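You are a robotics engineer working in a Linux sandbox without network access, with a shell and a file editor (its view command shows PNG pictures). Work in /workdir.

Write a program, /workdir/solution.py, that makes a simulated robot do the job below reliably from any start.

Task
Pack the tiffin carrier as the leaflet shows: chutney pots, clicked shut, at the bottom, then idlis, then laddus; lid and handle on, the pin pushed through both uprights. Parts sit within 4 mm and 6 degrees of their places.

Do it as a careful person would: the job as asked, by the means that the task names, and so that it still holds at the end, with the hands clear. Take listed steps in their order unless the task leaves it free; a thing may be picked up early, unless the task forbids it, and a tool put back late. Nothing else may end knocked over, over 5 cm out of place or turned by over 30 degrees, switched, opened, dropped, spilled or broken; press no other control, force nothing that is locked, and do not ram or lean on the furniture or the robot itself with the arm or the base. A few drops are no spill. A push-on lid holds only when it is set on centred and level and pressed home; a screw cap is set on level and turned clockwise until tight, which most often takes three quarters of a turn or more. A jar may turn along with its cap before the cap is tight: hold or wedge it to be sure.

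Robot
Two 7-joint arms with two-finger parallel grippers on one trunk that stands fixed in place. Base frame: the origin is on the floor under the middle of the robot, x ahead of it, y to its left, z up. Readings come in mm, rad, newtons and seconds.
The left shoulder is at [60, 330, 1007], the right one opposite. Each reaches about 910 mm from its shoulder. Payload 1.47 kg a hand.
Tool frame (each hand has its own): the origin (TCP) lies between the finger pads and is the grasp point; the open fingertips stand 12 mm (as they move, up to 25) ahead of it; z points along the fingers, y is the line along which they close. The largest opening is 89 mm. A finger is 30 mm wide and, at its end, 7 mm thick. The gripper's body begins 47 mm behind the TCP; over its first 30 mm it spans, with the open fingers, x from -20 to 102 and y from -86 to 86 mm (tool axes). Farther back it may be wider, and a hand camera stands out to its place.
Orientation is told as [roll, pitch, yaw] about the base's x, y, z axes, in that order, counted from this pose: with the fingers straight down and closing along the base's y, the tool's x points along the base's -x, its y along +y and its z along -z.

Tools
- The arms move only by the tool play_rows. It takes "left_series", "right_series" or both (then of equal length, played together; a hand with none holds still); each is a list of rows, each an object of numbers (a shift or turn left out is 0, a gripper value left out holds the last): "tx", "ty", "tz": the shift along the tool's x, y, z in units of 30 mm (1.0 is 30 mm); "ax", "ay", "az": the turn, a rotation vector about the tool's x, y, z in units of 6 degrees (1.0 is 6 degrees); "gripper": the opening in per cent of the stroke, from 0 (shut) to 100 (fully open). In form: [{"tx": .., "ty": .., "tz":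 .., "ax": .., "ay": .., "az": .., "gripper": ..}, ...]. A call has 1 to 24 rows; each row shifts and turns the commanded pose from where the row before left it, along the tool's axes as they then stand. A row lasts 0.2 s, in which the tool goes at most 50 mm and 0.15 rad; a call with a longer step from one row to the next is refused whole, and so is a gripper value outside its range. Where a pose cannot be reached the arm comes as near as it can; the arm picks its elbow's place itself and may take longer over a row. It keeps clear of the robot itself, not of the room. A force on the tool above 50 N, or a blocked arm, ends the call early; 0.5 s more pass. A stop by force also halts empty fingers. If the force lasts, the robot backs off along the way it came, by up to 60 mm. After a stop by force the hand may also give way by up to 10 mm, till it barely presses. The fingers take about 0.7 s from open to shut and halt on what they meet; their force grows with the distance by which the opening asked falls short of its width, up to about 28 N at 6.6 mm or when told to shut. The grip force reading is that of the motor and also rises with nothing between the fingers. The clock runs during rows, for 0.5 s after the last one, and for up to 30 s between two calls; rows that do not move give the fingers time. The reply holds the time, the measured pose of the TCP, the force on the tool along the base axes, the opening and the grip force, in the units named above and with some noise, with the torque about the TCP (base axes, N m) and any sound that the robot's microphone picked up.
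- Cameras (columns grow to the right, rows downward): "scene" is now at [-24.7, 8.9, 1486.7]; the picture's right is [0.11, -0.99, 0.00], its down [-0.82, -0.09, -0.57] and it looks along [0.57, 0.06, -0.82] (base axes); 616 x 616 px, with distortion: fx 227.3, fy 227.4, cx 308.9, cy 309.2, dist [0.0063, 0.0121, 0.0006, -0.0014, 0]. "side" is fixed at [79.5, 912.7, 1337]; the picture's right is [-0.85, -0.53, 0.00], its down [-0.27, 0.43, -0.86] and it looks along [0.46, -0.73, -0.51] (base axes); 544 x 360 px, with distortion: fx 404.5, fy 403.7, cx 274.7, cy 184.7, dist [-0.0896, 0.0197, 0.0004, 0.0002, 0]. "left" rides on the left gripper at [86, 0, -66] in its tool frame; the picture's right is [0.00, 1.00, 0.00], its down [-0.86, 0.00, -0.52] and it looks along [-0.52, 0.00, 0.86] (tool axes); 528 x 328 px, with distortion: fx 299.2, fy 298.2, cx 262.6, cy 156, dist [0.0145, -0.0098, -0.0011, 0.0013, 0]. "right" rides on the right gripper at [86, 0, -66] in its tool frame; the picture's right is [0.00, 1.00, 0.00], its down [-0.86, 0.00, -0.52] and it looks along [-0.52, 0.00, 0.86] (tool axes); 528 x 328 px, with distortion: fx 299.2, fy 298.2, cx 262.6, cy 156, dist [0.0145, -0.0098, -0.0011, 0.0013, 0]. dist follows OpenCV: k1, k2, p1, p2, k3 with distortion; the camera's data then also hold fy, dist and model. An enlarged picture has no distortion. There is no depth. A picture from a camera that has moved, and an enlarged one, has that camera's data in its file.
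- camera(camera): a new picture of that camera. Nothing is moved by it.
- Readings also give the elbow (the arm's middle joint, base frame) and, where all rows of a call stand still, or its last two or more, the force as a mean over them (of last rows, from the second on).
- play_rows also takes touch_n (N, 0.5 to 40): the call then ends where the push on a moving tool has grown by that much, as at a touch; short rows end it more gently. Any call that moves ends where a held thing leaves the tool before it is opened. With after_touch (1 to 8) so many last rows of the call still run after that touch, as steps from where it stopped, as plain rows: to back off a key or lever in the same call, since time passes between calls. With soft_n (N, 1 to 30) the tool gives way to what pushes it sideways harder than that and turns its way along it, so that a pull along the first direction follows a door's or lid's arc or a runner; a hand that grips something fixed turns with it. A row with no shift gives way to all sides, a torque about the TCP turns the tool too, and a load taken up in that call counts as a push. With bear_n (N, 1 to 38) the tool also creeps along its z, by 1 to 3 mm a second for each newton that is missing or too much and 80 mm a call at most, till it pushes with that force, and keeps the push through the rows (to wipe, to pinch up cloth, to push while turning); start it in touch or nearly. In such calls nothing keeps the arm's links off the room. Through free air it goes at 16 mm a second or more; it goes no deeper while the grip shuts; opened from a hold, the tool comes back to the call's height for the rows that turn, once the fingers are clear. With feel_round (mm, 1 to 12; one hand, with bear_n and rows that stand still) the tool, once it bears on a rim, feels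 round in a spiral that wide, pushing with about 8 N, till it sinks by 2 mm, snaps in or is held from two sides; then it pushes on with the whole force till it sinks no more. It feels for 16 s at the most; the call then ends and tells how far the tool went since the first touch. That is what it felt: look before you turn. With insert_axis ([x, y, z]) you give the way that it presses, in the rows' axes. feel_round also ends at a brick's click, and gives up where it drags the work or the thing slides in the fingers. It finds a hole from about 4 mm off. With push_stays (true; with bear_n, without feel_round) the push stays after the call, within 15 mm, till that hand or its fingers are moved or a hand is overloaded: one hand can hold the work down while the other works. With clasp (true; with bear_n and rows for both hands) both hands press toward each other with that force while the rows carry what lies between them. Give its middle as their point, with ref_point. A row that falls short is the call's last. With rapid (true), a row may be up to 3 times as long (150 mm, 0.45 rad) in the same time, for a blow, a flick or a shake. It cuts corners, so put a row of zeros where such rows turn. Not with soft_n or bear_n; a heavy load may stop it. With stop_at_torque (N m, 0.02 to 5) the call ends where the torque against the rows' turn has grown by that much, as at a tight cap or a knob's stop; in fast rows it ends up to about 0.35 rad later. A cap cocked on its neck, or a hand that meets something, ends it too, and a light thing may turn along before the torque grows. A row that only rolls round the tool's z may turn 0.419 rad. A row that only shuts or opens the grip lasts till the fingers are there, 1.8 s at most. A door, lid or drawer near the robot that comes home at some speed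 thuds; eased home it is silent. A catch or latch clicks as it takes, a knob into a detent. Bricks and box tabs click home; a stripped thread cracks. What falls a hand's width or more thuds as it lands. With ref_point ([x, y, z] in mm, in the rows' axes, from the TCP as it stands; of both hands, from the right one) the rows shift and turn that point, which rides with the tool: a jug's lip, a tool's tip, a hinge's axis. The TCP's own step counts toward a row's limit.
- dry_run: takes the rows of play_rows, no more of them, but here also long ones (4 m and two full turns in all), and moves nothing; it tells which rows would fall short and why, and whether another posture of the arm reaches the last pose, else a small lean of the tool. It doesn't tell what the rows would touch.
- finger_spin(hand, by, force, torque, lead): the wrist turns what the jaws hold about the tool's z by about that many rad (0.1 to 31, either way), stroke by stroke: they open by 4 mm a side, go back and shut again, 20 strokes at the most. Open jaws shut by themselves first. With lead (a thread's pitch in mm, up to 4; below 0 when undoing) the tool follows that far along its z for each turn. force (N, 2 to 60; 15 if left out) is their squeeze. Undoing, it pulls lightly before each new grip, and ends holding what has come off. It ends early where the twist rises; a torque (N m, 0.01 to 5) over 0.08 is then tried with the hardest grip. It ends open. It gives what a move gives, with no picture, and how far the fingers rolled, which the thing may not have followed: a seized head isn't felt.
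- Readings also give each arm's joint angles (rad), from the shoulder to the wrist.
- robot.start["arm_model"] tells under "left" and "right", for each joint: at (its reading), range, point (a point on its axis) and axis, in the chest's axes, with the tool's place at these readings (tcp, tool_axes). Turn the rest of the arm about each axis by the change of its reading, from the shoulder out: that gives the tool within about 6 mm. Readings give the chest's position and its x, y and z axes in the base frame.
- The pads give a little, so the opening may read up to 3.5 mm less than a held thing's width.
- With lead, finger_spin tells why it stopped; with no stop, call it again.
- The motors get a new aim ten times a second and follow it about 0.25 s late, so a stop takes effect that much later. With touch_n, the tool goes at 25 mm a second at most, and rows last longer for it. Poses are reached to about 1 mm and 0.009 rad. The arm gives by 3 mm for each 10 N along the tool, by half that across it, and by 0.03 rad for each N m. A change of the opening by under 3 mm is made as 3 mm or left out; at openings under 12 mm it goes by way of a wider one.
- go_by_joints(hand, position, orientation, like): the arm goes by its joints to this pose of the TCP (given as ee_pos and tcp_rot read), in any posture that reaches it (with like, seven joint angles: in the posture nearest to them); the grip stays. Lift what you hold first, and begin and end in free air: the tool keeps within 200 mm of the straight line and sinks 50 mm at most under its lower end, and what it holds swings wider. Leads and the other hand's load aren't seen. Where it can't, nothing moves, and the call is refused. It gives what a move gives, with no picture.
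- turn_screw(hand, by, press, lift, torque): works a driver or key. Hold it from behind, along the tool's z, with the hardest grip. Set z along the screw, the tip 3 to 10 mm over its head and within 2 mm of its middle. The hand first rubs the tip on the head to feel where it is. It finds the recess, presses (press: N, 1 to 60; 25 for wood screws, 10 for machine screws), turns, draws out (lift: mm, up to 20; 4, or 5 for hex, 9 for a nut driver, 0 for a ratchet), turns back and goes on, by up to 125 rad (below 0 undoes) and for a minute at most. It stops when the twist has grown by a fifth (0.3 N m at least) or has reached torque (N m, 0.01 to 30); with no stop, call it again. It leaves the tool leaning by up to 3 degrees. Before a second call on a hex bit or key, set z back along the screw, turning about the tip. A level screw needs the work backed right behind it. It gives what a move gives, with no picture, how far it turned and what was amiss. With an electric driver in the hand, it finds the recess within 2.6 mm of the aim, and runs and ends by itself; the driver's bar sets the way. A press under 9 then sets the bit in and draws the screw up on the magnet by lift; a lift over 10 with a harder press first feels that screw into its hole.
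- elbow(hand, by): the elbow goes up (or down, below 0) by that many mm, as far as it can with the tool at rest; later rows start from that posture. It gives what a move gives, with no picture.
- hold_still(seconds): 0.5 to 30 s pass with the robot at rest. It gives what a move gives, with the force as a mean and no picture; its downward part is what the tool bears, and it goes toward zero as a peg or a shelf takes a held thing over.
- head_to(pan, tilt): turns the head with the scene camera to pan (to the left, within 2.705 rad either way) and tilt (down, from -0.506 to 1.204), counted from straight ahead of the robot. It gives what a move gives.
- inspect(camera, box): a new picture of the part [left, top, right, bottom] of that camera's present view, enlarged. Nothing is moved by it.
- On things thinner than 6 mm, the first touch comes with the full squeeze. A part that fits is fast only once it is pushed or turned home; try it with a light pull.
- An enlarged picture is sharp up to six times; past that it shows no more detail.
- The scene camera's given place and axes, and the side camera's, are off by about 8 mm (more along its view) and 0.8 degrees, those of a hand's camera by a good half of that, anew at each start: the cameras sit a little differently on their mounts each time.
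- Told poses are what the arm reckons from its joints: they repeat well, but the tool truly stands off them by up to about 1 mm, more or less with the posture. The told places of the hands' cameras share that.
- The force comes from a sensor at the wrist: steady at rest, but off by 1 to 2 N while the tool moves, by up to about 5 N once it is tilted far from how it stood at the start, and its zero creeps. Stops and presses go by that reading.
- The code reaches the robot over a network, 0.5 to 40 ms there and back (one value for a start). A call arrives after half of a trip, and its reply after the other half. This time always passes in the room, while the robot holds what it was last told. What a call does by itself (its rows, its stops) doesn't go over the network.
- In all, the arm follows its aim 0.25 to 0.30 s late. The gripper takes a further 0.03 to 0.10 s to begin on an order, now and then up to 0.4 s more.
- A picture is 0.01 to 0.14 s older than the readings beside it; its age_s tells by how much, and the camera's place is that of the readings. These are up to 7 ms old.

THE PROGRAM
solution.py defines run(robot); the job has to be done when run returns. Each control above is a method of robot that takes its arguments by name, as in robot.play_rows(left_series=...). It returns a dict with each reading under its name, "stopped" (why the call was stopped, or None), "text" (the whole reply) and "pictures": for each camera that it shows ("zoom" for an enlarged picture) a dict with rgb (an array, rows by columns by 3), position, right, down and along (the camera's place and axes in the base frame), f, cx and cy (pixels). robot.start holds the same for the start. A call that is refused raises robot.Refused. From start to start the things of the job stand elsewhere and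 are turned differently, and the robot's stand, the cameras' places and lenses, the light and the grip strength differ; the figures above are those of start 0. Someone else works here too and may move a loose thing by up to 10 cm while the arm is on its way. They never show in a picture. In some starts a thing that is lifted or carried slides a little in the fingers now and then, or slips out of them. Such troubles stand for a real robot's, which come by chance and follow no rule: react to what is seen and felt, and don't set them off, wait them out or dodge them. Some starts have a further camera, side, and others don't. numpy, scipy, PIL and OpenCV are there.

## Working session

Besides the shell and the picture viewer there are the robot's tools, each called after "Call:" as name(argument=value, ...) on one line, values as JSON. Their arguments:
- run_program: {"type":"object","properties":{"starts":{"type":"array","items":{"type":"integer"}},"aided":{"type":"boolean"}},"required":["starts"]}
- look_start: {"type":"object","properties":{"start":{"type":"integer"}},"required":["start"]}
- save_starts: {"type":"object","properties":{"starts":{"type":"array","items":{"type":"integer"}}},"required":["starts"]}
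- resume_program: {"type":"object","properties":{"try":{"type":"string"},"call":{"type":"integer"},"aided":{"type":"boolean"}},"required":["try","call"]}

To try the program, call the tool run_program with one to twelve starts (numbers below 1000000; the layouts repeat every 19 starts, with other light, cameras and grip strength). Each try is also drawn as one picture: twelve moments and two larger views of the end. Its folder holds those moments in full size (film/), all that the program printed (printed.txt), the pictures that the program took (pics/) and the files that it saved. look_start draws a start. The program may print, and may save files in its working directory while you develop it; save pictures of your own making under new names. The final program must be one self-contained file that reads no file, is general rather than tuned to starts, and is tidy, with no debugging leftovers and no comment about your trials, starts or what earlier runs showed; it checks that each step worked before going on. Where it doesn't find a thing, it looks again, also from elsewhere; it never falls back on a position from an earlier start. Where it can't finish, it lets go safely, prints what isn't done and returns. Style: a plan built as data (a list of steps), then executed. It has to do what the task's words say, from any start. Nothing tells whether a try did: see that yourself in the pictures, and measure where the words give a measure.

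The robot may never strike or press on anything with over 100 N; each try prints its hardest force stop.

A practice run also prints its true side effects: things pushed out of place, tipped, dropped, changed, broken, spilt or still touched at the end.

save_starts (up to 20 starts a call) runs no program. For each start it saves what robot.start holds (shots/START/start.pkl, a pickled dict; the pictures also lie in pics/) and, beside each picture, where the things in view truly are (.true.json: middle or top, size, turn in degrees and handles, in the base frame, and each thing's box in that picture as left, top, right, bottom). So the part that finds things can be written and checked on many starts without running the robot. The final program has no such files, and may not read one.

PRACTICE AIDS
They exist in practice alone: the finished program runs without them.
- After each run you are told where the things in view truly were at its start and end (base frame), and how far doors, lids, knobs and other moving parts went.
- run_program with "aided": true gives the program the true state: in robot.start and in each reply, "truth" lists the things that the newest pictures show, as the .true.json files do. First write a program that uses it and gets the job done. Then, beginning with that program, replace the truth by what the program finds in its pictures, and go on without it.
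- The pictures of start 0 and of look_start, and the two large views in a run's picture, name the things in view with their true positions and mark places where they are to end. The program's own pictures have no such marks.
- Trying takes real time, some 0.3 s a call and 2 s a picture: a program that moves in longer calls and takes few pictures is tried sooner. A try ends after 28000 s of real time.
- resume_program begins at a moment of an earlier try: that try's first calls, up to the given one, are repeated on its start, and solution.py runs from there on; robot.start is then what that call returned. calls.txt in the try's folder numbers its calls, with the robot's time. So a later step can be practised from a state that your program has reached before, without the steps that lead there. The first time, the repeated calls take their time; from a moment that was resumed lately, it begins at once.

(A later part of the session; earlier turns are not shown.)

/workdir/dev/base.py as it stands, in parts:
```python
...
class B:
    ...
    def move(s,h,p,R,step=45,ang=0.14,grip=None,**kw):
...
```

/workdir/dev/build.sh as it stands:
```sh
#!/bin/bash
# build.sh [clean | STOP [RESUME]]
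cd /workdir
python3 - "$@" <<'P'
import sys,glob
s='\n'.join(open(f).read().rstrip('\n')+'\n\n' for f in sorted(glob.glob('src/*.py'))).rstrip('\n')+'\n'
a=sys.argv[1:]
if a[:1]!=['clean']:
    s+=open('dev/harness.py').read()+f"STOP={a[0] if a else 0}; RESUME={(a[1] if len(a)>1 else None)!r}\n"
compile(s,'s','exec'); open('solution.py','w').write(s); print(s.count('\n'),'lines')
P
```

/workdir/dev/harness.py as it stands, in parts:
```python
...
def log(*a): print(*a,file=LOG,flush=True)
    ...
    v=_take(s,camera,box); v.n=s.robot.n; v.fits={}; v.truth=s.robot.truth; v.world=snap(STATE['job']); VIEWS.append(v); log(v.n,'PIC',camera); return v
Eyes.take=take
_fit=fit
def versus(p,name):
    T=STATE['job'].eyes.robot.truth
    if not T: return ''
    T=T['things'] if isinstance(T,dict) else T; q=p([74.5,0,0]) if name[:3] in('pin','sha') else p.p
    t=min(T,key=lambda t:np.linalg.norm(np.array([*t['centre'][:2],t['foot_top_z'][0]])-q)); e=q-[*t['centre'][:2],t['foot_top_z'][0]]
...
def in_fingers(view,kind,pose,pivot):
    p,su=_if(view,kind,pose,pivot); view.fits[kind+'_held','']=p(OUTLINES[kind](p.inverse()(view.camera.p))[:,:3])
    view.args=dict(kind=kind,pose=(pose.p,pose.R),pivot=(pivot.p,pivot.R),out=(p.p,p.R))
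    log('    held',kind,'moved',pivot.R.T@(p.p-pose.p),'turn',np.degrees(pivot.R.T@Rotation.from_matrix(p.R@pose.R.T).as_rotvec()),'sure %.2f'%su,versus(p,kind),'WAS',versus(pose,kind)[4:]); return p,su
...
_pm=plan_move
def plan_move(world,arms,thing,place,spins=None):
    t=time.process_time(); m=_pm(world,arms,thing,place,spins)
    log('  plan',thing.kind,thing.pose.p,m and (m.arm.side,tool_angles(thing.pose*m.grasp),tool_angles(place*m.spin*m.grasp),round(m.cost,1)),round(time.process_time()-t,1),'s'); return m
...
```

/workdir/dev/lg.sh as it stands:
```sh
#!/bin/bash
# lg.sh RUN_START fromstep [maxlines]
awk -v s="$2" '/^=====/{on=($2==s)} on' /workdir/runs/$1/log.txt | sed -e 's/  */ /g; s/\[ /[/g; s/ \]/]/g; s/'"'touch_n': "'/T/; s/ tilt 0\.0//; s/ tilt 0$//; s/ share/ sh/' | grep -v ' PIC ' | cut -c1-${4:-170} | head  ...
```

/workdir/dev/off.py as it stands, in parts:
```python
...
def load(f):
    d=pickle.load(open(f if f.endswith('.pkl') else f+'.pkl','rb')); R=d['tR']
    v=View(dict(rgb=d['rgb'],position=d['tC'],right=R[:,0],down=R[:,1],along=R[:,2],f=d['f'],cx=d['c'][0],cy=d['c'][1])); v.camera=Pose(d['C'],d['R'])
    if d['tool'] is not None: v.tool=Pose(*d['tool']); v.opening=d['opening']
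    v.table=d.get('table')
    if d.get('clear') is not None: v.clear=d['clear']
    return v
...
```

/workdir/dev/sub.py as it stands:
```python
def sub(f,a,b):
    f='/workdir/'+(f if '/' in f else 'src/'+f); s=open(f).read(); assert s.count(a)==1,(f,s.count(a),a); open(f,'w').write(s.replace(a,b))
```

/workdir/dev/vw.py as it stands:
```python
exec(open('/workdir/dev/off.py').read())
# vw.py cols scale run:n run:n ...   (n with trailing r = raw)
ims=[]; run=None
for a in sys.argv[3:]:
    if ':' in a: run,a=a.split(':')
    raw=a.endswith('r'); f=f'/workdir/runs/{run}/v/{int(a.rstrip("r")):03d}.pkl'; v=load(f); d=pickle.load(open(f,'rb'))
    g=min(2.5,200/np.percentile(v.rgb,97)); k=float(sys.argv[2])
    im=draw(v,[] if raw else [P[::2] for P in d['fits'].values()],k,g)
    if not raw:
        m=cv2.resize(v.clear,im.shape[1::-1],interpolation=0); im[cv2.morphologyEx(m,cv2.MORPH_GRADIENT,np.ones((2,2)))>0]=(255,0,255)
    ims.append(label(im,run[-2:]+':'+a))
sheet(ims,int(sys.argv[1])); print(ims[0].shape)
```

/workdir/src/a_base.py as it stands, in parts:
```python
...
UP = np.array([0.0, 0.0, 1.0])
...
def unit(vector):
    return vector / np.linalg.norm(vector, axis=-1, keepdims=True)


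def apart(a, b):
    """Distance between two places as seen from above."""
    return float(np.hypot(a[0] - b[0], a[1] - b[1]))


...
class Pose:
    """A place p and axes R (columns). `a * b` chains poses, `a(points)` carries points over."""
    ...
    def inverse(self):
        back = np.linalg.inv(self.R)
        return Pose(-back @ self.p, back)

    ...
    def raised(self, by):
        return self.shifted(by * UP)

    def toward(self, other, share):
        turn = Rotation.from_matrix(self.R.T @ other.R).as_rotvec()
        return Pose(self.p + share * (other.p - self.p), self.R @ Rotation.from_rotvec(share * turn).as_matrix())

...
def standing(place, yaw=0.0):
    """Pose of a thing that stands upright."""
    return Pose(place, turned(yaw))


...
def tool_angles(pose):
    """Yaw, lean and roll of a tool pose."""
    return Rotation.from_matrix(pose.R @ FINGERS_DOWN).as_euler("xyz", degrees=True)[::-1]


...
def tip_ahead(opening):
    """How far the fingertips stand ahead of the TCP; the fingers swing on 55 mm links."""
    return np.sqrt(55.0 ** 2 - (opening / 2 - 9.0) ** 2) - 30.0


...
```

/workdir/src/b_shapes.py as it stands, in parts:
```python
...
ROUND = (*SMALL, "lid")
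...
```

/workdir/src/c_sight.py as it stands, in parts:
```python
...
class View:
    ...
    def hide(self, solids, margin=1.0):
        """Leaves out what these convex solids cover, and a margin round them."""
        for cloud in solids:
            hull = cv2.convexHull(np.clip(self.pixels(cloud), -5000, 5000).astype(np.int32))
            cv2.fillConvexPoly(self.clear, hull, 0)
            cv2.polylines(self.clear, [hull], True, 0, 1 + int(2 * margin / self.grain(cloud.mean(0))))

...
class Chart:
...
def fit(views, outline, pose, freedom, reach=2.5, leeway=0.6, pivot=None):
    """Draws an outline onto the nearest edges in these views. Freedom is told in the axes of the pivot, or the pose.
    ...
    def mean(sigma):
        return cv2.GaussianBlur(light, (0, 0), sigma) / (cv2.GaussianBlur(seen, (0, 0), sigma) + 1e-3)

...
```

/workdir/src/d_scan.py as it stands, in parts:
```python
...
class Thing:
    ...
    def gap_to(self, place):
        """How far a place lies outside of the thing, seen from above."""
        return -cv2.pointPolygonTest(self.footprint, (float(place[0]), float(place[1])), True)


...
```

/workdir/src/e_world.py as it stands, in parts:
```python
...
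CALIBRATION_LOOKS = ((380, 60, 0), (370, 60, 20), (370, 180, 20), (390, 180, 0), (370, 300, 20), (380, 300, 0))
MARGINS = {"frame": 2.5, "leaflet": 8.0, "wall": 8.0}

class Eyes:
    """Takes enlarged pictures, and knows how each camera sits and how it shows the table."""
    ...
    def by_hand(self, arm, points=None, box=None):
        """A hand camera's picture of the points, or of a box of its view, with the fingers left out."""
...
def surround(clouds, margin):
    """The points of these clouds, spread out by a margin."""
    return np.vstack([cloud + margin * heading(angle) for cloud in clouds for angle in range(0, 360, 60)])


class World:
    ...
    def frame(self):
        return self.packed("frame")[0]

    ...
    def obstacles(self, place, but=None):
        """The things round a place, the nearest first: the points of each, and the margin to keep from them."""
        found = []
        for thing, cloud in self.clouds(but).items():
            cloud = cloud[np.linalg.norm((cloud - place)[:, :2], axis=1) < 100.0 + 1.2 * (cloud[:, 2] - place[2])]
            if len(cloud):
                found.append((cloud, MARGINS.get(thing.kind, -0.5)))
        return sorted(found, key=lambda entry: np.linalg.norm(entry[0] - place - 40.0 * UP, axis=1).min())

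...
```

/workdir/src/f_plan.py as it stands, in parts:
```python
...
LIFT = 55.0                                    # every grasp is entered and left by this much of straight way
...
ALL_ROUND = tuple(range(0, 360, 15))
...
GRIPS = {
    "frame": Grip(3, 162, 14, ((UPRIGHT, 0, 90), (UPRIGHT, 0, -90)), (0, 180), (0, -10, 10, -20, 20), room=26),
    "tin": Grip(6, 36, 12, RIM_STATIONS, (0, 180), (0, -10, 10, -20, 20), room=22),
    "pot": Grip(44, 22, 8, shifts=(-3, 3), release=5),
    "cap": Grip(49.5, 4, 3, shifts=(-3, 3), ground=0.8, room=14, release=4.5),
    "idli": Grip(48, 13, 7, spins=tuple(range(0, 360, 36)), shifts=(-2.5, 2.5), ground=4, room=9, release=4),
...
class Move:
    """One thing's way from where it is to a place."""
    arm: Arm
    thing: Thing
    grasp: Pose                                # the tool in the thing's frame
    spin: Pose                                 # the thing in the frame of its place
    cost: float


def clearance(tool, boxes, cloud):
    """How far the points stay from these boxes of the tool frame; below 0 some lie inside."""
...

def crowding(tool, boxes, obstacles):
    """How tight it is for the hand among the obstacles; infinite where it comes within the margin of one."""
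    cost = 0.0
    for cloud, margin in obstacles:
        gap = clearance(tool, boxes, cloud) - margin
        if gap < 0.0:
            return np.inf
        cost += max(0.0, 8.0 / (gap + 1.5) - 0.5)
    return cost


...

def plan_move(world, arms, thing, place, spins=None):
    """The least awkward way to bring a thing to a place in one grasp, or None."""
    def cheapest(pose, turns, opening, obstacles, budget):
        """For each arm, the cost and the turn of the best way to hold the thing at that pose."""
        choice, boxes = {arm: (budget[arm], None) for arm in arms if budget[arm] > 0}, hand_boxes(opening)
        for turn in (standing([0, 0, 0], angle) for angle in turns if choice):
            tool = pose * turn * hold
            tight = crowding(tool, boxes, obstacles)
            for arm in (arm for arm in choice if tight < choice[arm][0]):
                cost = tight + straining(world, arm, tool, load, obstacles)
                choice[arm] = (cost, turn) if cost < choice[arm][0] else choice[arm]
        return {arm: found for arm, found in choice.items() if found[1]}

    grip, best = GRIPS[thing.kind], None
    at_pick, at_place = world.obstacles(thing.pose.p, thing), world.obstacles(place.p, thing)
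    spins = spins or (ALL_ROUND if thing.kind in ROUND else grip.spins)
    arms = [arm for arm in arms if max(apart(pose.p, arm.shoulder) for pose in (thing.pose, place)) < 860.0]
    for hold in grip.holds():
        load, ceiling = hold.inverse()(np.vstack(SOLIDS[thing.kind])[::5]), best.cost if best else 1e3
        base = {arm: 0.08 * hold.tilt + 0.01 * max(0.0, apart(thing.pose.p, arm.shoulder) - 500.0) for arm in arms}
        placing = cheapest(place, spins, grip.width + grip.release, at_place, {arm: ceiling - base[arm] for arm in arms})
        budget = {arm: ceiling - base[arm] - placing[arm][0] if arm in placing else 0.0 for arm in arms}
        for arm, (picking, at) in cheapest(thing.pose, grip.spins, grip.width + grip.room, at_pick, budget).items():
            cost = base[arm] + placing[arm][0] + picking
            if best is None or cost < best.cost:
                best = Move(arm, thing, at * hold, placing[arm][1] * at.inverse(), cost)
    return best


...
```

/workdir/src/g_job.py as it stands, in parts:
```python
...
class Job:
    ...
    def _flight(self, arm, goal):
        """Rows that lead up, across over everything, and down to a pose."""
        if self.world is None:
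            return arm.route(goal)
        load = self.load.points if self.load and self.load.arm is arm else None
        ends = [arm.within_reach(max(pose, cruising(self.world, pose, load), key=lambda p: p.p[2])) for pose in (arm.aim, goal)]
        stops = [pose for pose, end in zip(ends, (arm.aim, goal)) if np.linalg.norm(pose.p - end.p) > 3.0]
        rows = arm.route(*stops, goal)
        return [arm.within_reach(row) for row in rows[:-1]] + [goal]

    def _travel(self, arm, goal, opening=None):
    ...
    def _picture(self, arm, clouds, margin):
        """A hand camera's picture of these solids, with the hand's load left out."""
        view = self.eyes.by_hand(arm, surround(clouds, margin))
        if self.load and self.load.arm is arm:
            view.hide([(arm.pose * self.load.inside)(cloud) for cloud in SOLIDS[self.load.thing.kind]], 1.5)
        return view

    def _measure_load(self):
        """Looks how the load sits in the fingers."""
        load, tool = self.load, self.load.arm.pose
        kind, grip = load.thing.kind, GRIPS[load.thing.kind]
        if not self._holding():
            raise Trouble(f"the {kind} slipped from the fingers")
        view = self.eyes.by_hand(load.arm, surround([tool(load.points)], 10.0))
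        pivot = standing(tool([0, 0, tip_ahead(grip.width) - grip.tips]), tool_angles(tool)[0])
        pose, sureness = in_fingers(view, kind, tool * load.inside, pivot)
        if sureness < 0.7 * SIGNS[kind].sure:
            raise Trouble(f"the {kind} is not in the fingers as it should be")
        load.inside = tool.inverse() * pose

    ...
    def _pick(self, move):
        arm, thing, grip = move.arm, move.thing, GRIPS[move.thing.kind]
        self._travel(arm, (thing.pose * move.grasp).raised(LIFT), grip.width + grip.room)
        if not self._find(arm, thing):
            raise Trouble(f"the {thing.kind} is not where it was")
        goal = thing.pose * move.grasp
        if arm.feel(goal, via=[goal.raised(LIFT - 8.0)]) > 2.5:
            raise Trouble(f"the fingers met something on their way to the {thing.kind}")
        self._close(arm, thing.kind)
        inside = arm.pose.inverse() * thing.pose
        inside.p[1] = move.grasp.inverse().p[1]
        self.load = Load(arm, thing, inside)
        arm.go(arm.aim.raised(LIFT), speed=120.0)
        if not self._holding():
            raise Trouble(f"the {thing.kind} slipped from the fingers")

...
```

```bash
cd /workdir; cat > /tmp/e4.py <<'EOF'
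exec(open('/workdir/dev/sub.py').read())
sub('g_job.py','''        load, tool = self.load, self.load.arm.pose
        kind, grip = load.thing.kind, GRIPS[load.thing.kind]
''','''        load = self.load
        kind, grip = load.thing.kind, GRIPS[load.thing.kind]
''')
sub('g_job.py','''        view = self.eyes.by_hand(load.arm, surround([tool(load.points)], 10.0))
        pivot = standing(tool([0, 0, tip_ahead(grip.width) - grip.tips]), tool_angles(tool)[0])
        pose, sureness = in_fingers(view, kind, tool * load.inside, pivot)
''','''        view = self.eyes.by_hand(load.arm, surround([load.arm.pose(load.points)], 6.0))
        pivot = standing(view.tool([0, 0, tip_ahead(grip.width) - grip.tips]), tool_angles(view.tool)[0])
        pose, sureness = in_fingers(view, kind, view.tool * load.inside, pivot)
''')
sub('g_job.py','load.inside = tool.inverse() * pose','load.inside = view.tool.inverse() * pose')
sub('g_job.py','view.hide([(arm.pose * self.load.inside)','view.hide([(view.tool * self.load.inside)')
sub('f_plan.py','''def crowding(tool, boxes, obstacles):
    """How tight it is for the hand among the obstacles; infinite where it comes within the margin of one."""
    cost = 0.0
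    for cloud, margin in obstacles:
        gap = clearance(tool, boxes, cloud) - margin
        if gap < 0.0:
            return np.inf
        cost += max(0.0, 8.0 / (gap + 1.5) - 0.5)
    return cost
''','''def crowding(tool, boxes, obstacles, give=0.0):
    """How tight it is for the hand among the obstacles, of which those without a margin may give way by so much."""
    cost = 0.0
    for cloud, margin in obstacles:
        gap = clearance(tool, boxes, cloud) - margin
        if gap < (0.0 if margin else -give):
            return np.inf
        cost += max(0.0, 8.0 / (gap + 2.0) - 0.5) if gap > 0 else 3.5 - 3.0 * gap
    return cost
''')
sub('f_plan.py','def cheapest(pose, turns, opening, obstacles, budget):','def cheapest(pose, turns, opening, obstacles, give, budget):')
sub('f_plan.py','tight = crowding(tool, boxes, obstacles)','tight = crowding(tool, boxes, obstacles, give)')
sub('f_plan.py','''        placing = cheapest(place, spins, grip.width + grip.release, at_place, {arm: ceiling - base[arm] for arm in arms})
''','''        budget = {arm: ceiling - base[arm] for arm in arms}
        placing = cheapest(place, spins, grip.width + grip.release, at_place, 2.5, budget)
''')
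sub('f_plan.py','grip.width + grip.room, at_pick, budget)','opening, at_pick, 0.5, budget)')
sub('f_plan.py','''    spins = spins or (ALL_ROUND if thing.kind in ROUND else grip.spins)
''','''    spins = ALL_ROUND if thing.kind in ROUND else grip.spins
    opening = grip.width + (grip.release if world.frame.gap_to(thing.pose.p) < 0 else grip.room)
''')
sub('f_plan.py','def plan_move(world, arms, thing, place, spins=None):','def plan_move(world, arms, thing, place):')
sub('f_plan.py','best = Move(arm, thing, at * hold, placing[arm][1] * at.inverse(), cost)','best = Move(arm, thing, at * hold, opening, placing[arm][1] * at.inverse(), cost)')
sub('f_plan.py','''    spin: Pose                                 # the thing in''','''    opening: float                             # of the fingers as they come down on it
    spin: Pose                                 # the thing in''')
sub('g_job.py','''        arm, thing, grip = move.arm, move.thing, GRIPS[move.thing.kind]
        self._travel(arm, (thing.pose * move.grasp).raised(LIFT), grip.width + grip.room)''','''        arm, thing = move.arm, move.thing
        self._travel(arm, (thing.pose * move.grasp).raised(LIFT), move.opening)''')
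sub('g_job.py','inside = arm.pose.inverse() * thing.pose','inside = arm.pose.toward(arm.aim, 0.5).inverse() * thing.pose')
sub('e_world.py','MARGINS.get(thing.kind, -0.5)','MARGINS.get(thing.kind, 0.0)')
sub('e_world.py','"frame": 2.5','"frame": 2.0')
sub('f_plan.py','shifts=(-3, 3), release=5)','shifts=(-3, 3), release=4)')
sub('f_plan.py','room=14, release=4.5)','room=14, release=3.6)')
H='dev/harness.py'
sub(H,'def plan_move(world,arms,thing,place,spins=None):','def plan_move(world,arms,thing,place):')
sub(H,'_pm(world,arms,thing,place,spins)','_pm(world,arms,thing,place)')
sub(H,"Eyes.take=take\n","""Eyes.take=take
_bh=Eyes.by_hand
def bh(s,arm,*a,**k):
    v=_bh(s,arm,*a,**k); log(v.n,'PIC aim',v.tool.p-arm.aim.p,'read',v.tool.p-arm.pose.p); return v
Eyes.by_hand=bh
""")
EOF
python3 /tmp/e4.py && dev/build.sh 0
```

```text
2022 lines
```

Call:
run_program(starts=[19,30], aided=true)

```text
start 19: the program ran to its end; ended at 561 s after 350 calls; force stops 0; side effects: none; picture: runs/031_start19/film.png
truly, at the start (base frame, mm): tiffin carrier frame middle [632.0, 66.0, 830.0], turned -94.0 degrees; tiffin tin middle [727.0, 236.0, 764.0], turned -114.0 degrees; tiffin tin middle [700.0, 453.0, 764.0], turned -94.0 degrees; tiffin tin middle [532.0, 516.0, 764.0], turned 103.0 degrees; green chutney pot middle [510.0, 304.0, 755.0], turned 73.0 degrees; small idli middle [739.0, -88.0, 755.0], turned -74.0 degrees; boondi laddu middle [670.0, -113.0, 761.0], turned -74.0 degrees; green chutney pot middle [536.0, 184.0, 755.0], turned 71.0 degrees; small idli middle [760.0, -162.0, 755.0], turned -74.0 degrees; boondi laddu middle [690.0, -182.0, 761.0], turned -74.0 degrees; green chutney pot middle [498.0, 88.0, 755.0], turned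 -150.0 degrees; small idli middle [782.0, -236.0, 755.0], turned -74.0 degrees; boondi laddu middle [710.0, -251.0, 761.0], turned -74.0 degrees; tiffin lid middle [482.0, -44.0, 749.0], turned 0.0 degrees; tiffin handle middle [455.0, -383.0, 769.0], turned -8.0 degrees; tiffin locking pin middle [496.0, -232.0, 756.0], turned -169.0 degrees
truly, at the end (base frame, mm): tiffin carrier frame middle [598.0, 38.0, 830.0], turned -91.0 degrees; tiffin tin middle [600.0, 37.0, 768.0], turned -91.0 degrees; tiffin tin middle [700.0, 453.0, 764.0], turned -94.0 degrees; tiffin tin middle [532.0, 516.0, 764.0], turned 103.0 degrees; green chutney pot middle [585.0, 13.0, 763.0], turned 133.0 degrees; small idli middle [739.0, -88.0, 755.0], turned -74.0 degrees; boondi laddu middle [670.0, -113.0, 761.0], turned -74.0 degrees; green chutney pot middle [584.0, 60.0, 763.0], turned 31.0 degrees; small idli middle [760.0, -162.0, 755.0], turned -74.0 degrees; boondi laddu middle [690.0, -182.0, 761.0], turned -74.0 degrees; green chutney pot middle [627.0, 35.0, 763.0], turned -90.0 degrees; small idli middle [782.0, -236.0, 755.0], turned -74.0 degrees; boondi laddu middle [710.0, -251.0, 761.0], turned -74.0 degrees; tiffin lid middle [482.0, -44.0, 749.0], turned 0.0 degrees; tiffin handle middle [455.0, -383.0, 769.0], turned -8.0 degrees; tiffin locking pin middle [496.0, -232.0, 756.0], turned -169.0 degrees
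pack pot 2: the pot is not where it was
click on cap 1: the cap does not go down into its place
click on cap 1: the cap sits 3.8 mm from its place
click on cap 1: the cap does not go down into its place
click on cap 1: the cap does not go down into its place
click on cap 1: the cap does not go down into its place
Not done: click on cap 1; click on cap 2; click on cap 3; stand the carrier within reach of the tray; put tin 2 in the frame; pack idli 1; pack idli 2; pack idli 3; put tin 3 in the frame; pack laddu 1; pack laddu 2; pack laddu 3; put the lid on; put the handle on; push the pin through; clear the hands

start 30: the program ran to its end; ended at 521 s after 324 calls; force stops 0; side effects: none; picture: runs/031_start30/film.png
truly, at the start (base frame, mm): tiffin carrier frame middle [739.0, 13.0, 830.0], turned 96.0 degrees; tiffin tin middle [698.0, 204.0, 764.0], turned -87.0 degrees; tiffin tin middle [716.0, 405.0, 764.0], turned -168.0 degrees; tiffin tin middle [524.0, 457.0, 764.0], turned -148.0 degrees; green chutney pot middle [569.0, 96.0, 755.0], turned 11.0 degrees; small idli middle [743.0, -163.0, 755.0], turned -105.0 degrees; boondi laddu middle [671.0, -150.0, 761.0], turned -105.0 degrees; green chutney pot middle [528.0, 170.0, 755.0], turned -105.0 degrees; small idli middle [724.0, -238.0, 755.0], turned -105.0 degrees; boondi laddu middle [653.0, -219.0, 761.0], turned -105.0 degrees; green chutney pot middle [500.0, 32.0, 755.0], turned -178.0 degrees; small idli middle [704.0, -312.0, 755.0], turned -105.0 degrees; boondi laddu middle [635.0, -289.0, 761.0], turned -105.0 degrees; tiffin lid middle [465.0, -98.0, 749.0], turned -14.0 degrees; tiffin handle middle [521.0, -308.0, 769.0], turned -56.0 degrees; tiffin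 locking pin middle [402.0, -286.0, 756.0], turned 179.0 degrees
truly, at the end (base frame, mm): tiffin carrier frame middle [603.0, -6.0, 830.0], turned 90.0 degrees; tiffin tin middle [604.0, -8.0, 768.0], turned -90.0 degrees; tiffin tin middle [716.0, 405.0, 764.0], turned -168.0 degrees; tiffin tin middle [524.0, 457.0, 764.0], turned -148.0 degrees; green chutney pot middle [632.0, -7.0, 763.0], turned 100.0 degrees; small idli middle [743.0, -163.0, 755.0], turned -105.0 degrees; boondi laddu middle [671.0, -150.0, 761.0], turned -105.0 degrees; green chutney pot middle [589.0, -33.0, 763.0], turned -30.0 degrees; small idli middle [724.0, -238.0, 755.0], turned -105.0 degrees; boondi laddu middle [653.0, -219.0, 761.0], turned -105.0 degrees; green chutney pot middle [589.0, 19.0, 763.0], turned 150.0 degrees; small idli middle [704.0, -312.0, 755.0], turned -105.0 degrees; boondi laddu middle [635.0, -289.0, 761.0], turned -105.0 degrees; tiffin lid middle [465.0, -98.0, 749.0], turned -14.0 degrees; tiffin handle middle [521.0, -308.0, 769.0], turned -56.0 degrees; tiffin locking pin middle [402.0, -286.0, 756.0], turned 179.0 degrees
click on cap 1: the cap sits 4.3 mm from its place
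click on cap 1: the cap does not go down into its place
click on cap 1: the cap does not go down into its place
click on cap 1: the cap does not go down into its place
click on cap 1: the cap does not go down into its place
Not done: click on cap 1; click on cap 2; click on cap 3; stand the carrier within reach of the tray; put tin 2 in the frame; pack idli 1; pack idli 2; pack idli 3; put tin 3 in the frame; pack laddu 1; pack laddu 2; pack laddu 3; put the lid on; put the handle on; push the pin through; clear the hands
```

```bash
cd /workdir; grep -h CHECK runs/031_*/log.txt; grep -h 'PIC aim' runs/031_start30/log.txt | sed -n 15,50p | cut -c1-60 | paste - - ; dev/lg.sh 031_start30 6 32; dev/lg.sh 031_start19 6 30
```

```text
  CHECK put tin 1 in the frame seen [ 1.6 -0.   0. ] TRUE [2. 1. 0.] yaw -1.0 tilt 0
  CHECK pack pot 1 seen [ 0.1 -0.9  0. ] TRUE [ 1.4 -3.   0. ] yaw -0.0 tilt 0
  CHECK pack pot 2 seen [-0.9  0.5  0. ] TRUE [-3.5  1.1  0. ] yaw -59.0 tilt 0
  CHECK pack pot 3 seen [-0.7  0.3  0. ] TRUE [-0.9  0.4  0. ] yaw 43.0 tilt 0
  CHECK click on cap 1 seen [-2.7 -0.4  0. ] TRUE [ -1.6  -3.  -25. ] yaw -0.0 tilt 0
  CHECK put tin 1 in the frame seen [ 1.8 -1.1  0. ] TRUE [2. 0. 0.] yaw 1.0 tilt 0
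  CHECK pack pot 1 seen [0.9 0.1 0. ] TRUE [ 0.4 -1.   0. ] yaw 11.0 tilt 0
  CHECK pack pot 2 seen [0.3 0.5 0. ] TRUE [-1.3  1.   0. ] yaw 61.0 tilt 0
  CHECK pack pot 3 seen [ 0.  -0.5  0. ] TRUE [1.3 0.5 0. ] yaw 61.0 tilt 0
  CHECK click on cap 1 seen [-3.1  1.5  0. ] TRUE [ -1.6  -0.  -25. ] yaw 9.0 tilt 0
40 PIC aim [-0.2  1.4 -0.9] read [-0.3  1.3 -0.2]	42 PIC aim [-1.   1.5 -1. ] read [-0.6  0.7 -0.4]
49 PIC aim [-0.8  0.   0. ] read [-0.6  0.9  0.1]	51 PIC aim [-0.2  0.1 -0.3] read [-0.4  0.7  0. ]
53 PIC aim [-0.5  1.1  0.6] read [-0.3  0.8  0.2]	58 PIC aim [-0.4  0.7 -0.7] read [-0.4  0.3 -0.2]
59 PIC aim [-0.4  0.8 -0.1] read [-0.4  0.5  0.3]	64 PIC aim [-0.7  0.8 -0.2] read [-0.2  0.6 -0.3]
66 PIC aim [-1.   0.8 -0.7] read [-0.5  0.6 -0.1]	71 PIC aim [0.2 0.3 0. ] read [-0.1  0.6 -0.3]
72 PIC aim [0.2 0.5 0. ] read [-0.1  0.9 -0.3]	74 PIC aim [-0.3  0.9 -0. ] read [-0.1  0.7  0. ]
75 PIC aim [-0.2  0.8  0.2] read [0.1 0.6 0.2]	80 PIC aim [-0.3  1.  -0.3] read [-0.4  0.8 -0.1]
81 PIC aim [-0.2  1.  -0.3] read [-0.3  0.8 -0.1]	83 PIC aim [-1.   1.  -0.7] read [-0.4  0.6  0.3]
88 PIC aim [-0.5  0.9  0. ] read [-0.2  0.8  0.1]	89 PIC aim [-0.4  1.1 -0.1] read [-0.2  0.9 -0. ]
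91 PIC aim [-0.5  0.7 -0.3] read [-0.3  0.3 -0.3]	92 PIC aim [-0.8  0.6 -0.4] read [-0.6  0.3 -0.5]
97 PIC aim [-0.4  0.5 -0.2] read [-0.4  0.3 -0.1]	98 PIC aim [-0.6  0.5 -0.4] read [-0.5  0.4 -0.4]
100 PIC aim [0.2 0.7 0.2] read [-0.   0.7  0.3]	105 PIC aim [-0.5  1.4  0.5] read [-0.1  1.3  0.4]
106 PIC aim [-0.6  1.5  0.2] read [-0.2  1.5  0.2]	108 PIC aim [-0.2  1.3 -0.3] read [-0.3  1.1 -0.1]
109 PIC aim [-0.3  1.3 -0.2] read [-0.4  1.  -0. ]	114 PIC aim [-0.2  1.7 -0.2] read [-0.2  1.  -0.1]
115 PIC aim [-0.4  1.7 -0.1] read [-0.3  1.  -0.1]	118 PIC aim [-0.6  0.4 -0.6] read [-0.6  0.5 -0.3]
124 PIC aim [-0.9  0.8  0.2] read [-0.3  0.7  0. ]	125 PIC aim [-1.   0.9  0.3] read [-0.4  0.8  0.1]
127 PIC aim [-0.7  1.2 -0.3] read [-0.3  0.5  0.2]	128 PIC aim [-0.9  1.1 -0.2] read [-0.5  0.4  0.3]
129 PIC aim [-0.9  1.  -0.1] read [-0.5  0.3  0.4]	144 PIC aim [-0.5  0.5 -0.5] read [0.  0.8 0.1]
===== 6 click on cap 1 call 115 t 196.7 cpu 25
 plan cap [421.7 38.9 739.6] ('left', array([15., 4., -0.]), array([-179.2, 4. , 0.]), np.float64(6.4)) 2.0 s
116 play l 24 t 204.4 [497.8 11. 959.] [117.1 -3. -0.1] F [-0.1 -0.2 -0.1] w 63.2 0.0 
117 play l 21 t 209.2 [425.9 39.9 818.4] [15.2 4.1 0.1] F [-0.6 -0.3 0.4] w 63.2 0.0 
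 fit cap [420.7 39. 739.6] yaw 0.0 d [0. 0.2 0.] sup 0.95 sh 1.00 
119 play l 10 {T4.0} t 212.6 [425. 39.5 763.5] [15.2 4.1 0.1] F [0. -0.5 0.] w 63.2 0.0 
 short -0.4
120 play l 2 t 213.9 [425.1 39.5 763.8] [15.2 4. 0.1] F [0.1 -0.6 0.4] w 49.6 27.4 
121 play l 5 t 215.5 [424.9 39.7 818.4] [15.2 3.9 -0.1] F [-0.4 -0.6 -0.1] w 49.6 27.0 
122 play l 24 t 220.9 [571.5 6.8 958.] [137.2 4.4 -0.1] F [-0.1 -0.4 0.5] w 49.6 26.6 
123 play l 7 t 222.9 [624. -5.2 957.9] [-179.2 4. 0.3] F [-0.3 -0.5 0.3] w 49.6 26.1 
 held cap moved [0.3 0.1 0.] turn [0. 0. 0.] sure 0.86 WAS 
 fit rim [598.1 -5.9 743.6] yaw -88.9 d [-0.6 -0.1 0.] sup 0.92 sh 0.74 ERR tin [-0.9 1.1 -0.4] 0
 fit upright [598.2 -4.5 739.6] yaw -89.9 d [0.4 -0.1 0.] sup 0.73 sh 0.94 ERR frame [-0.8 0.5 -0.4] 0
126 play l 5 t 224.8 [623.9 -4.6 851.1] [-179.7 4.3 0.1] F [0. 0. -0.1] w 49.6 26.9 
 held cap moved [0. 0. 0.] turn [0. -0. -0.] sure 0.86 WAS 
 fit rim [598.4 -5.9 743.6] yaw -89.6 d [-0.2 0. 0.] sup 0.91 sh 0.74 ERR tin [-0.6 1.1 -0.4] -1
 fit upright [598.3 -4.4 739.6] yaw -89.8 d [-0.2 0. 0.] sup 0.76 sh 0.15 ERR frame [-0.7 0.6 -0.4] 0
 fit pot [629.1 -5.7 747.6] yaw 90.0 d [0.2 0. 0.] sup 0.74 sh 0.44 ERR pot [0.1 0.3 -0.4] -11
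130 play l 1 t 226.1 [621.2 -5.1 847.] [-179.7 4.3 0.1] F [-0.3 -0.2 0.3] w 49.6 27.0 
131 play l 14 {T4.0} t 229.7 [625. -5.4 797.5] [-179.7 3.8 0.2] F [0.1 -0.2 0.9] w 49.6 26.7 ['stopped in row 13 ']
 short 0.7
132 play l 6 {'bear_n': 14.0} t 231.5 [625.9 -6.2 796.9] [-179.6 4.2 0.3] F [-5.6 2.7 13.9] w 49.6 27.4 
133 play l 6 {'bear_n': 19.0} t 233.3 [627.6 -7. 796.2] [-179.6 4.5 0.5] F [-6.3 3. 18.7] w 49.6 26.9 
134 play l 6 {'bear_n': 1.0} t 235.0 [624.3 -5.3 797.3] [-179.7 3.9 0.1] F [0.3 -0.3 1.3] w 49.6 27.1 
135 play l 2 t 236.2 [624.5 -5.2 796.3] [-179.7 3.8 0.1] F [-0.6 -0.4 0.3] w 53.5 0.1 
136 play l 5 t 237.8 [624.8 -5.5 852.] [-179.7 3.9 0.2] F [-0.3 -0.5 -0.2] w 53.5 0.1 
137 play l 1 t 239.1 [634.9 -4.8 860.9] [-179.7 3.8 -0.1] F [-0.3 -0.4 0.2] w 0.0 22.1 
138 play l 14 {T4.0} t 242.9 [635.2 -5.3 807.4] [-179.7 3.8 -0.1] F [-0.4 -0.2 1.] w 0.0 20.7 ['stopped in row 13 ']
 short 1.0
139 play l 6 {'bear_n': 16.0} t 244.7 [637.6 -6.5 806.6] [-179.7 4. 0.2] F [-3.7 2. 15.6] w 0.0 20.9 
140 play l 6 {'bear_n': 22.0} t 246.4 [638.3 -7.2 805.5] [-179.7 4. 0.3] F [-6.2 2.9 22.2] w 0.0 21.4 ['heard: snap']
===== 6 click on cap 1 call 123 t 213.8 cpu 36
 plan cap [772.7 67.1 739.1] ('left', array([165., 12., 0.]), array([-0.6, 12. , -0.]), np.float64(18.5)) 2.4 s
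124 play l 24 t 221.9 [769.2 69.1 831.8] [165.1 12.1 0.] F [0.1 0. -0.3] w 64.0 0.1 
125 play l 1 t 222.7 [771.1 68.1 819.5] [165.1 12.1 0.1] F [-0.1 0.2 -0.1] w 64.0 0.0 
 fit cap [771. 67.3 739.1] yaw 0.0 d [-0.1 0.2 0.] sup 0.98 sh 1.00 
127 play l 10 {T4.0} t 226.1 [769.4 68.3 764.6] [165.1 12.1 0.1] F [0. 0.1 0.] w 64.0 0.1 
 short 0.0
128 play l 2 t 227.5 [769.9 67.7 766.] [165.1 12. 0.] F [-0.5 0.6 2.8] w 49.6 27.8 
129 play l 5 t 229.0 [769.7 68.1 819.5] [165.1 11.8 0.2] F [0. 0.1 -0.5] w 49.6 27.4 
130 play l 24 t 234.4 [656.5 49.2 959.] [43.3 12.4 0.2] F [0.1 0.5 0.] w 49.6 28.1 
131 play l 7 t 236.3 [621.5 39.1 958.3] [-0.3 11.8 0.] F [0. 0.1 -0.1] w 49.6 27.6 
 held cap moved [-0.9 0.1 0.] turn [-0. 0. -0.] sure 0.82 WAS 
 fit rim [594.1 39.8 743.1] yaw 89.1 d [-0.2 0.2 0.] sup 0.71 sh 0.94 ERR tin [0.1 -0.2 -0.9] 0
 fit upright [594.2 41.3 739.1] yaw -90.2 d [-0.7 -0.8 0.] sup 0.49 sh 1.00 ERR frame [1.2 -0.7 -0.9] -0
134 play l 5 t 238.2 [625.8 39.4 852.5] [-0.3 11.8 0.1] F [0.3 0.3 0.2] w 49.6 28.0 
 held cap moved [0. 0. 0.] turn [-0. 0. -0.] sure 0.84 WAS 
 fit rim [593.9 39.8 743.1] yaw 89.5 d [-0.2 0. 0.] sup 0.83 sh 0.72 ERR tin [-0.1 -0.2 -0.9] 0
 fit upright [593.9 41.3 739.1] yaw -90.2 d [-0.1 0. 0.] sup 0.48 sh 0.30 ERR frame [0.9 -0.7 -0.9] -0
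 fit pot [623.9 39.1 747.1] yaw 59.7 d [0.2 -0.2 0.] sup 0.74 sh 0.56 ERR pot [-0.1 0.1 -0.9] -30
138 play l 1 t 239.5 [623.3 39.3 848.] [-0.3 11.8 0.] F [0.1 0.2 -0.1] w 49.6 27.5 
139 play l 14 {T4.0} t 242.5 [625.9 38.4 803.1] [-0.3 11.7 0.] F [-0.3 0.2 -0.1] w 49.6 27.5 ['stopped in row 10 ']
 short 4.8
140 play l 1 t 243.2 [625.9 38.3 809.9] [0.2 12.2 0.] F [0. 0.1 -0.2] w 49.6 27.0 
141 play l 1 t 244.0 [626.1 37.3 809.5] [0.2 12.2 0.] F [-0.1 0.2 -0.2] w 49.6 27.4 
142 play l 8 {T4.0} t 245.4 [625.7 37.8 803.1] [-0.4 12.2 0.] F [-0.5 0.4 0.6] w 49.6 27.8 ['stopped in row 4 ']
 short 4.8
143 play l 1 t 246.1 [625.7 37.6 809.5] [-0.3 12.2 0.] F [0. 0.2 -0.1] w 49.6 27.4 
144 play l 1 t 246.9 [626.4 40.7 809.] [0.2 12.2 0.] F [-0.2 0.1 -0.2] w 49.6 27.8 
145 play l 8 {T4.0} t 248.0 [625.7 40.4 804.1] [0.2 12.2 0.] F [-0.2 0.5 0.7] w 49.6 27.6 ['stopped in row 3 ']
 short 5.8
```

```bash
cd /workdir; for s in 19 30; do grep -h 'PIC aim' runs/031_start$s/log.txt | sed -n '1,14p' | cut -c1-60 | paste - - -; done; dev/lg.sh 031_start30 2 24; cat > /tmp/t3.py <<'EOF'
exec(open('/workdir/dev/off.py').read())
np.set_printoptions(precision=2,suppress=True,linewidth=200)
for run in sys.argv[1:]:
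  rows=[]
  for f in sorted(glob.glob(f'/workdir/runs/{run}/v/*.pkl')):
    d=pickle.load(open(f,'rb'))
    if d['tool'] is None or not d.get('truth'): continue
    T=d['truth']; T=T['things'] if isinstance(T,dict) else T
    for (name,_),P in d['fits'].items():
        if name!='rim_outline': continue
        Q=P[:183]; c=Q.mean(0); t=min((t for t in T if ' tin' in t['name']),key=lambda t:apart(t['centre'],c)); e=c-[*t['centre'][:2],t['foot_top_z'][1]]
        if np.linalg.norm(e)>5: continue
        v=load(f); p,su,sh=fit([v],rim_outline,Pose(c-48*UP),(5,5,5,0,0,0),1.5,.4); e2=p.p+48*UP-[*t['centre'][:2],t['foot_top_z'][1]]
        ray=c-d['C']; h=unit(Pose(*d['tool']).R[:,0]*[-1,-1,0]); rows.append([np.linalg.norm(ray),ray@h/-ray[2],e@h,e2@h,e2@np.cross(UP,h),e2[2],*e2[:2],su])
  rows=np.array(rows)
  for lo,hi in ((0,150),(150,220),(220,500)):
    r=rows[(rows[:,0]>lo)&(rows[:,0]<hi)]
    if len(r): print(run,len(r),r.mean(0),r.std(0)[2:8])
EOF
python3 /tmp/t3.py 031_start19 031_start30 030_start19 030_start30
```

```text
12 PIC aim [-0.1 -1.1  0.9] read [-0.7 -0.5  0.1]	13 PIC aim [-0.2 -1.3  0.9] read [-0.8 -0.7  0. ]	15 PIC aim [ 0.2 -0.8  0.7] read [-0.6 -0.7 -0. ]
17 PIC aim [-0.5 -0.9  0.5] read [-1.  -0.6  0.2]	19 PIC aim [-0.2 -0.6  0.2] read [-0.5 -0.3 -0.1]	21 PIC aim [-0.7 -0.9  0.8] read [-0.9 -0.7  0.1]
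23 PIC aim [-1.  -0.6  0.3] read [-0.7 -0.5  0.2]	26 PIC aim [ 0.2  0.4 -0.5] read [ 0.1  0.6 -0.3]	27 PIC aim [ 0.3  0.3 -0.8] read [ 0.2  0.5 -0.6]
29 PIC aim [ 1.   0.5 -0.6] read [ 0.4  0.5 -0.3]	31 PIC aim [ 0.1  0.3 -0.1] read [ 0.2  0.7 -0.3]	33 PIC aim [ 0.6  0.2 -0.5] read [ 0.5  0.6 -0.4]
35 PIC aim [ 0.4  0.1 -0.4] read [ 0.4  0.3 -0.4]	37 PIC aim [ 0.1  0.8 -0. ] read [-0.   0.7 -0. ]	
10 PIC aim [-0.4 -0.1 -0.3] read [-0.8  0.5  0.1]	11 PIC aim [-0.6 -0.2 -0.4] read [-1.   0.4  0. ]	13 PIC aim [-0.5  0.7  0.3] read [-0.4  1.  -0. ]
15 PIC aim [-0.3  0.4 -0.5] read [-0.2  0.5  0.1]	17 PIC aim [0.2 0.6 0.1] read [-0.3  0.9 -0. ]	19 PIC aim [-0.7  1.2 -0.1] read [-0.5  0.9  0.2]
21 PIC aim [-0.9  0.5 -0. ] read [-0.9  0.9 -0. ]	25 PIC aim [ 0.9 -0.5 -0.7] read [ 1.1 -0.6  0. ]	26 PIC aim [ 0.9 -0.5 -0.6] read [ 1.1 -0.6  0.1]
28 PIC aim [ 0.8 -1.1 -0.6] read [ 0.9 -0.5 -0.6]	30 PIC aim [ 0.7 -0.4 -0.8] read [ 0.9 -0.2 -0.4]	32 PIC aim [ 0.5 -0.2 -0.5] read [ 0.9 -0.2 -0.1]
34 PIC aim [ 1.3 -0.6 -0.4] read [ 1.1 -0.5 -0.4]	36 PIC aim [ 0.7 -0.8 -0.6] read [ 1.  -0.8 -0.9]	
===== 2 put tin 1 in the frame call 49 t 84.1 cpu 15
 plan tin [696.8 204.9 739.6] ('left', array([109.9, 0. , 0.]), array([105., 0., 0.]), np.float64(2.7)) 0.2 s
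50 play l 13 t 87.7 [544. -20. 982.1] [104.7 -0.1 -0.4] F [-0.5 -0.3 0.1] w 60.1 0.0 
 fit disc [599.2 -4.5 739.6] yaw -90.0 d [-0.2 0.4 0.] sup 0.90 sh 1.00 ERR frame [-0.8 0.5 -0.4] 0
 fit upright [599.2 -4.5 739.6] yaw -89.9 d [0. 0. 0.] sup 0.67 sh 0.74 ERR frame [-0.8 0.5 -0.4] 0
52 play l 13 t 91.0 [642.8 185.9 844.] [109.6 -0.2 -0.2] F [-0.3 -0.5 0.7] w 27.9 0.0 
 fit rim [697.2 204.7 739.6] yaw -85.1 d [-0.2 -0.3 0.] sup 0.85 sh 0.90 ERR tin [-0.8 0.7 -0.4] 2
 fit tin [697.2 204.7 739.6] yaw -87.4 d [-0. 0. 0.] sup 0.77 sh 0.92 ERR tin [-0.8 0.7 -0.4] -0
54 play l 10 {T4.0} t 94.5 [642.5 188. 788.2] [107.7 -0.3 0.] F [-0.5 -0.3 -0.1] w 27.9 0.0 
 short -0.1
55 play l 2 t 95.8 [642.6 187.9 788.5] [107.6 -0.3 0.] F [-0.3 -0.5 0.3] w 5.2 25.8 
56 play l 5 t 97.4 [642.4 187. 843.7] [107.7 -0.3 0.2] F [-0.7 -0.3 -1.1] w 5.2 25.9 
57 play l 14 t 100.8 [543.8 -18.5 980.8] [105.2 -0.2 -0.2] F [-0.4 0. -1.] w 5.2 26.2 
 held tin moved [1.4 -0.4 -3.6] turn [-0.3 -0.2 0.2] sure 0.58 ERR tin [1. 2.9 -3.5] -1 tilt 0 WAS tin [0.9 1.4 0.] -1
 fit disc [599.1 -4.5 739.6] yaw -89.9 d [0.4 1. 0.] sup 0.89 sh 0.63 ERR frame [-0.9 0.5 -0.4] 0
 fit upright [599.1 -4.5 739.6] yaw -89.9 d [-0. 0. 0.] sup 0.71 sh 0.50 ERR frame [-0.9 0.5 -0.4] 0
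60 play l 1 t 102.0 [543.9 -19.9 981.] [104.7 -0.2 0.4] F [-0.4 -0.3 -1.] w 5.2 25.6 
61 play l 24 {T4.0} t 111.3 [544.5 -20.2 792.8] [104.7 -0.2 0.2] F [-0.3 0.2 0.6] w 5.2 25.6 ['stopped in row 24 ']
 short -3.5
62 play l 2 t 112.5 [544.5 -20.2 792.8] [104.7 -0.2 0.2] F [-0.3 -0.2 0.6] w 20.8 0.0 
63 play l 5 t 114.1 [543.8 -20. 847.9] [104.8 -0.1 0.2] F [-0.8 -0.1 -0.1] w 20.8 0.0 
 fit rim [598. -6.4 743.6] yaw -90.1 d [0.3 -0.1 0.] sup 0.66 sh 0.90 ERR tin [-1. 0.6 -0.4] -1
 fit tin [598. -6.3 743.6] yaw -89.6 d [0. 0. 0.] sup 0.60 sh 0.92 ERR tin [-1. 0.7 -0.4] -1
 CHECK put tin 1 in the frame seen [1.8 -1.1 0.] TRUE [2. 0. 0.] yaw 1.0
031_start19 4 [131.08   0.78   0.44   0.29   0.16  -0.22  -0.35  -0.24   0.71] [0.19 0.21 0.26 0.21 0.05 0.2 ]
031_start19 18 [172.79   0.67   0.35   0.17   0.34  -0.13   0.01  -0.61   0.84] [0.33 0.37 0.56 0.17 0.39 0.26]
031_start19 16 [266.16   0.38   0.    -0.15   0.54  -0.08   0.31  -0.73   0.74] [0.52 0.33 0.67 0.62 0.22 0.45]
031_start30 4 [119.75   0.79   0.37   0.36  -0.3   -0.86  -0.84   1.07   0.8 ] [1.1  1.06 0.76 0.06 0.29 0.07]
031_start30 18 [167.16   0.85   0.54   0.73  -0.37  -0.79  -0.69   0.52   0.9 ] [0.2  0.19 0.42 0.11 0.16 0.32]
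031_start30 16 [256.56   0.45   0.53   0.51  -0.36  -0.23  -0.56   0.49   0.91] [0.51 0.51 0.38 0.17 0.29 0.4 ]
030_start19 4 [132.58   0.78   1.44   1.24  -0.62  -0.8   -0.2   -0.35   0.58] [0.73 0.76 0.48 0.18 0.91 1.32]
030_start19 6 [167.37   0.66   0.91   0.74  -0.72  -0.39   0.33  -0.23   0.8 ] [0.25 0.23 0.53 0.19 0.85 0.72]
030_start19 4 [259.07   0.34   0.53   0.91  -0.92  -1.45  -0.21  -0.17   0.65] [0.73 0.84 0.65 1.15 1.23 1.12]
030_start30 6 [121.95   0.8    0.48   0.48  -1.9   -0.84  -0.28   1.5    0.78] [0.6  0.6  0.73 0.18 1.53 0.21]
030_start30 6 [166.53   0.87   0.43   0.33  -0.85  -0.68   0.23   1.14   0.86] [1.25 1.38 0.73 0.32 1.18 0.73]
030_start30 5 [244.87   0.4    0.47   0.23  -1.55  -0.25  -0.2    1.32   0.85] [0.88 0.88 1.04 0.4  1.46 0.62]
```

```bash
cd /workdir; grep -h 'held tin' runs/03[01]*/log.txt runs/029*/log.txt; python3 dev/vw.py 2 1.4 031_start30:58 58r 031_start19:$(grep -B3 'held tin' runs/031_start19/log.txt | grep 'PIC left' | cut -d' ' -f1)
```

```text
    held tin moved [-0.   0.6  0.1] turn [-0.1  0.   0.1] sure 0.70 ERR tin [ 0.7  1.4 -0.5] -0 tilt 0 WAS tin [ 1.2  1.6 -0.6] -0 tilt 0
    held tin moved [-0.1  0.5 -0.4] turn [ 0.4 -0.1 -0.5] sure 0.64 ERR tin [-0.2  2.  -0.5] 0 tilt 0 WAS tin [ 0.2  2.3 -0.1] 1 tilt 0
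    held tin moved [-0.3  0.9 -0.2] turn [ 0.2 -0.1 -0.7] sure 0.73 ERR tin [-0.4  0.4 -0.4] -0 tilt 0 WAS tin [ 0.4  1.  -0.2] 1 tilt 0
    held tin moved [ 1.4 -0.4 -3.6] turn [-0.3 -0.2  0.2] sure 0.58 ERR tin [ 1.   2.9 -3.5] -1 tilt 0 WAS tin [0.9 1.4 0. ] -1 tilt 0
    held tin moved [ 0.2  0.6 -1.3] turn [-0. -0. -0.] sure 0.61 ERR tin [ 0.9  1.4 -1.4] 0 tilt 0 WAS tin [ 1.5  1.3 -0.1] 0 tilt 0
    held tin moved [-0.3  0.7 -0.5] turn [ 0.1  0.  -0.3] sure 0.65 ERR tin [ 0.3  0.9 -1.5] 1 tilt 0 WAS tin [ 0.9  1.3 -1. ] 1 tilt 0
(459, 739, 3)
```

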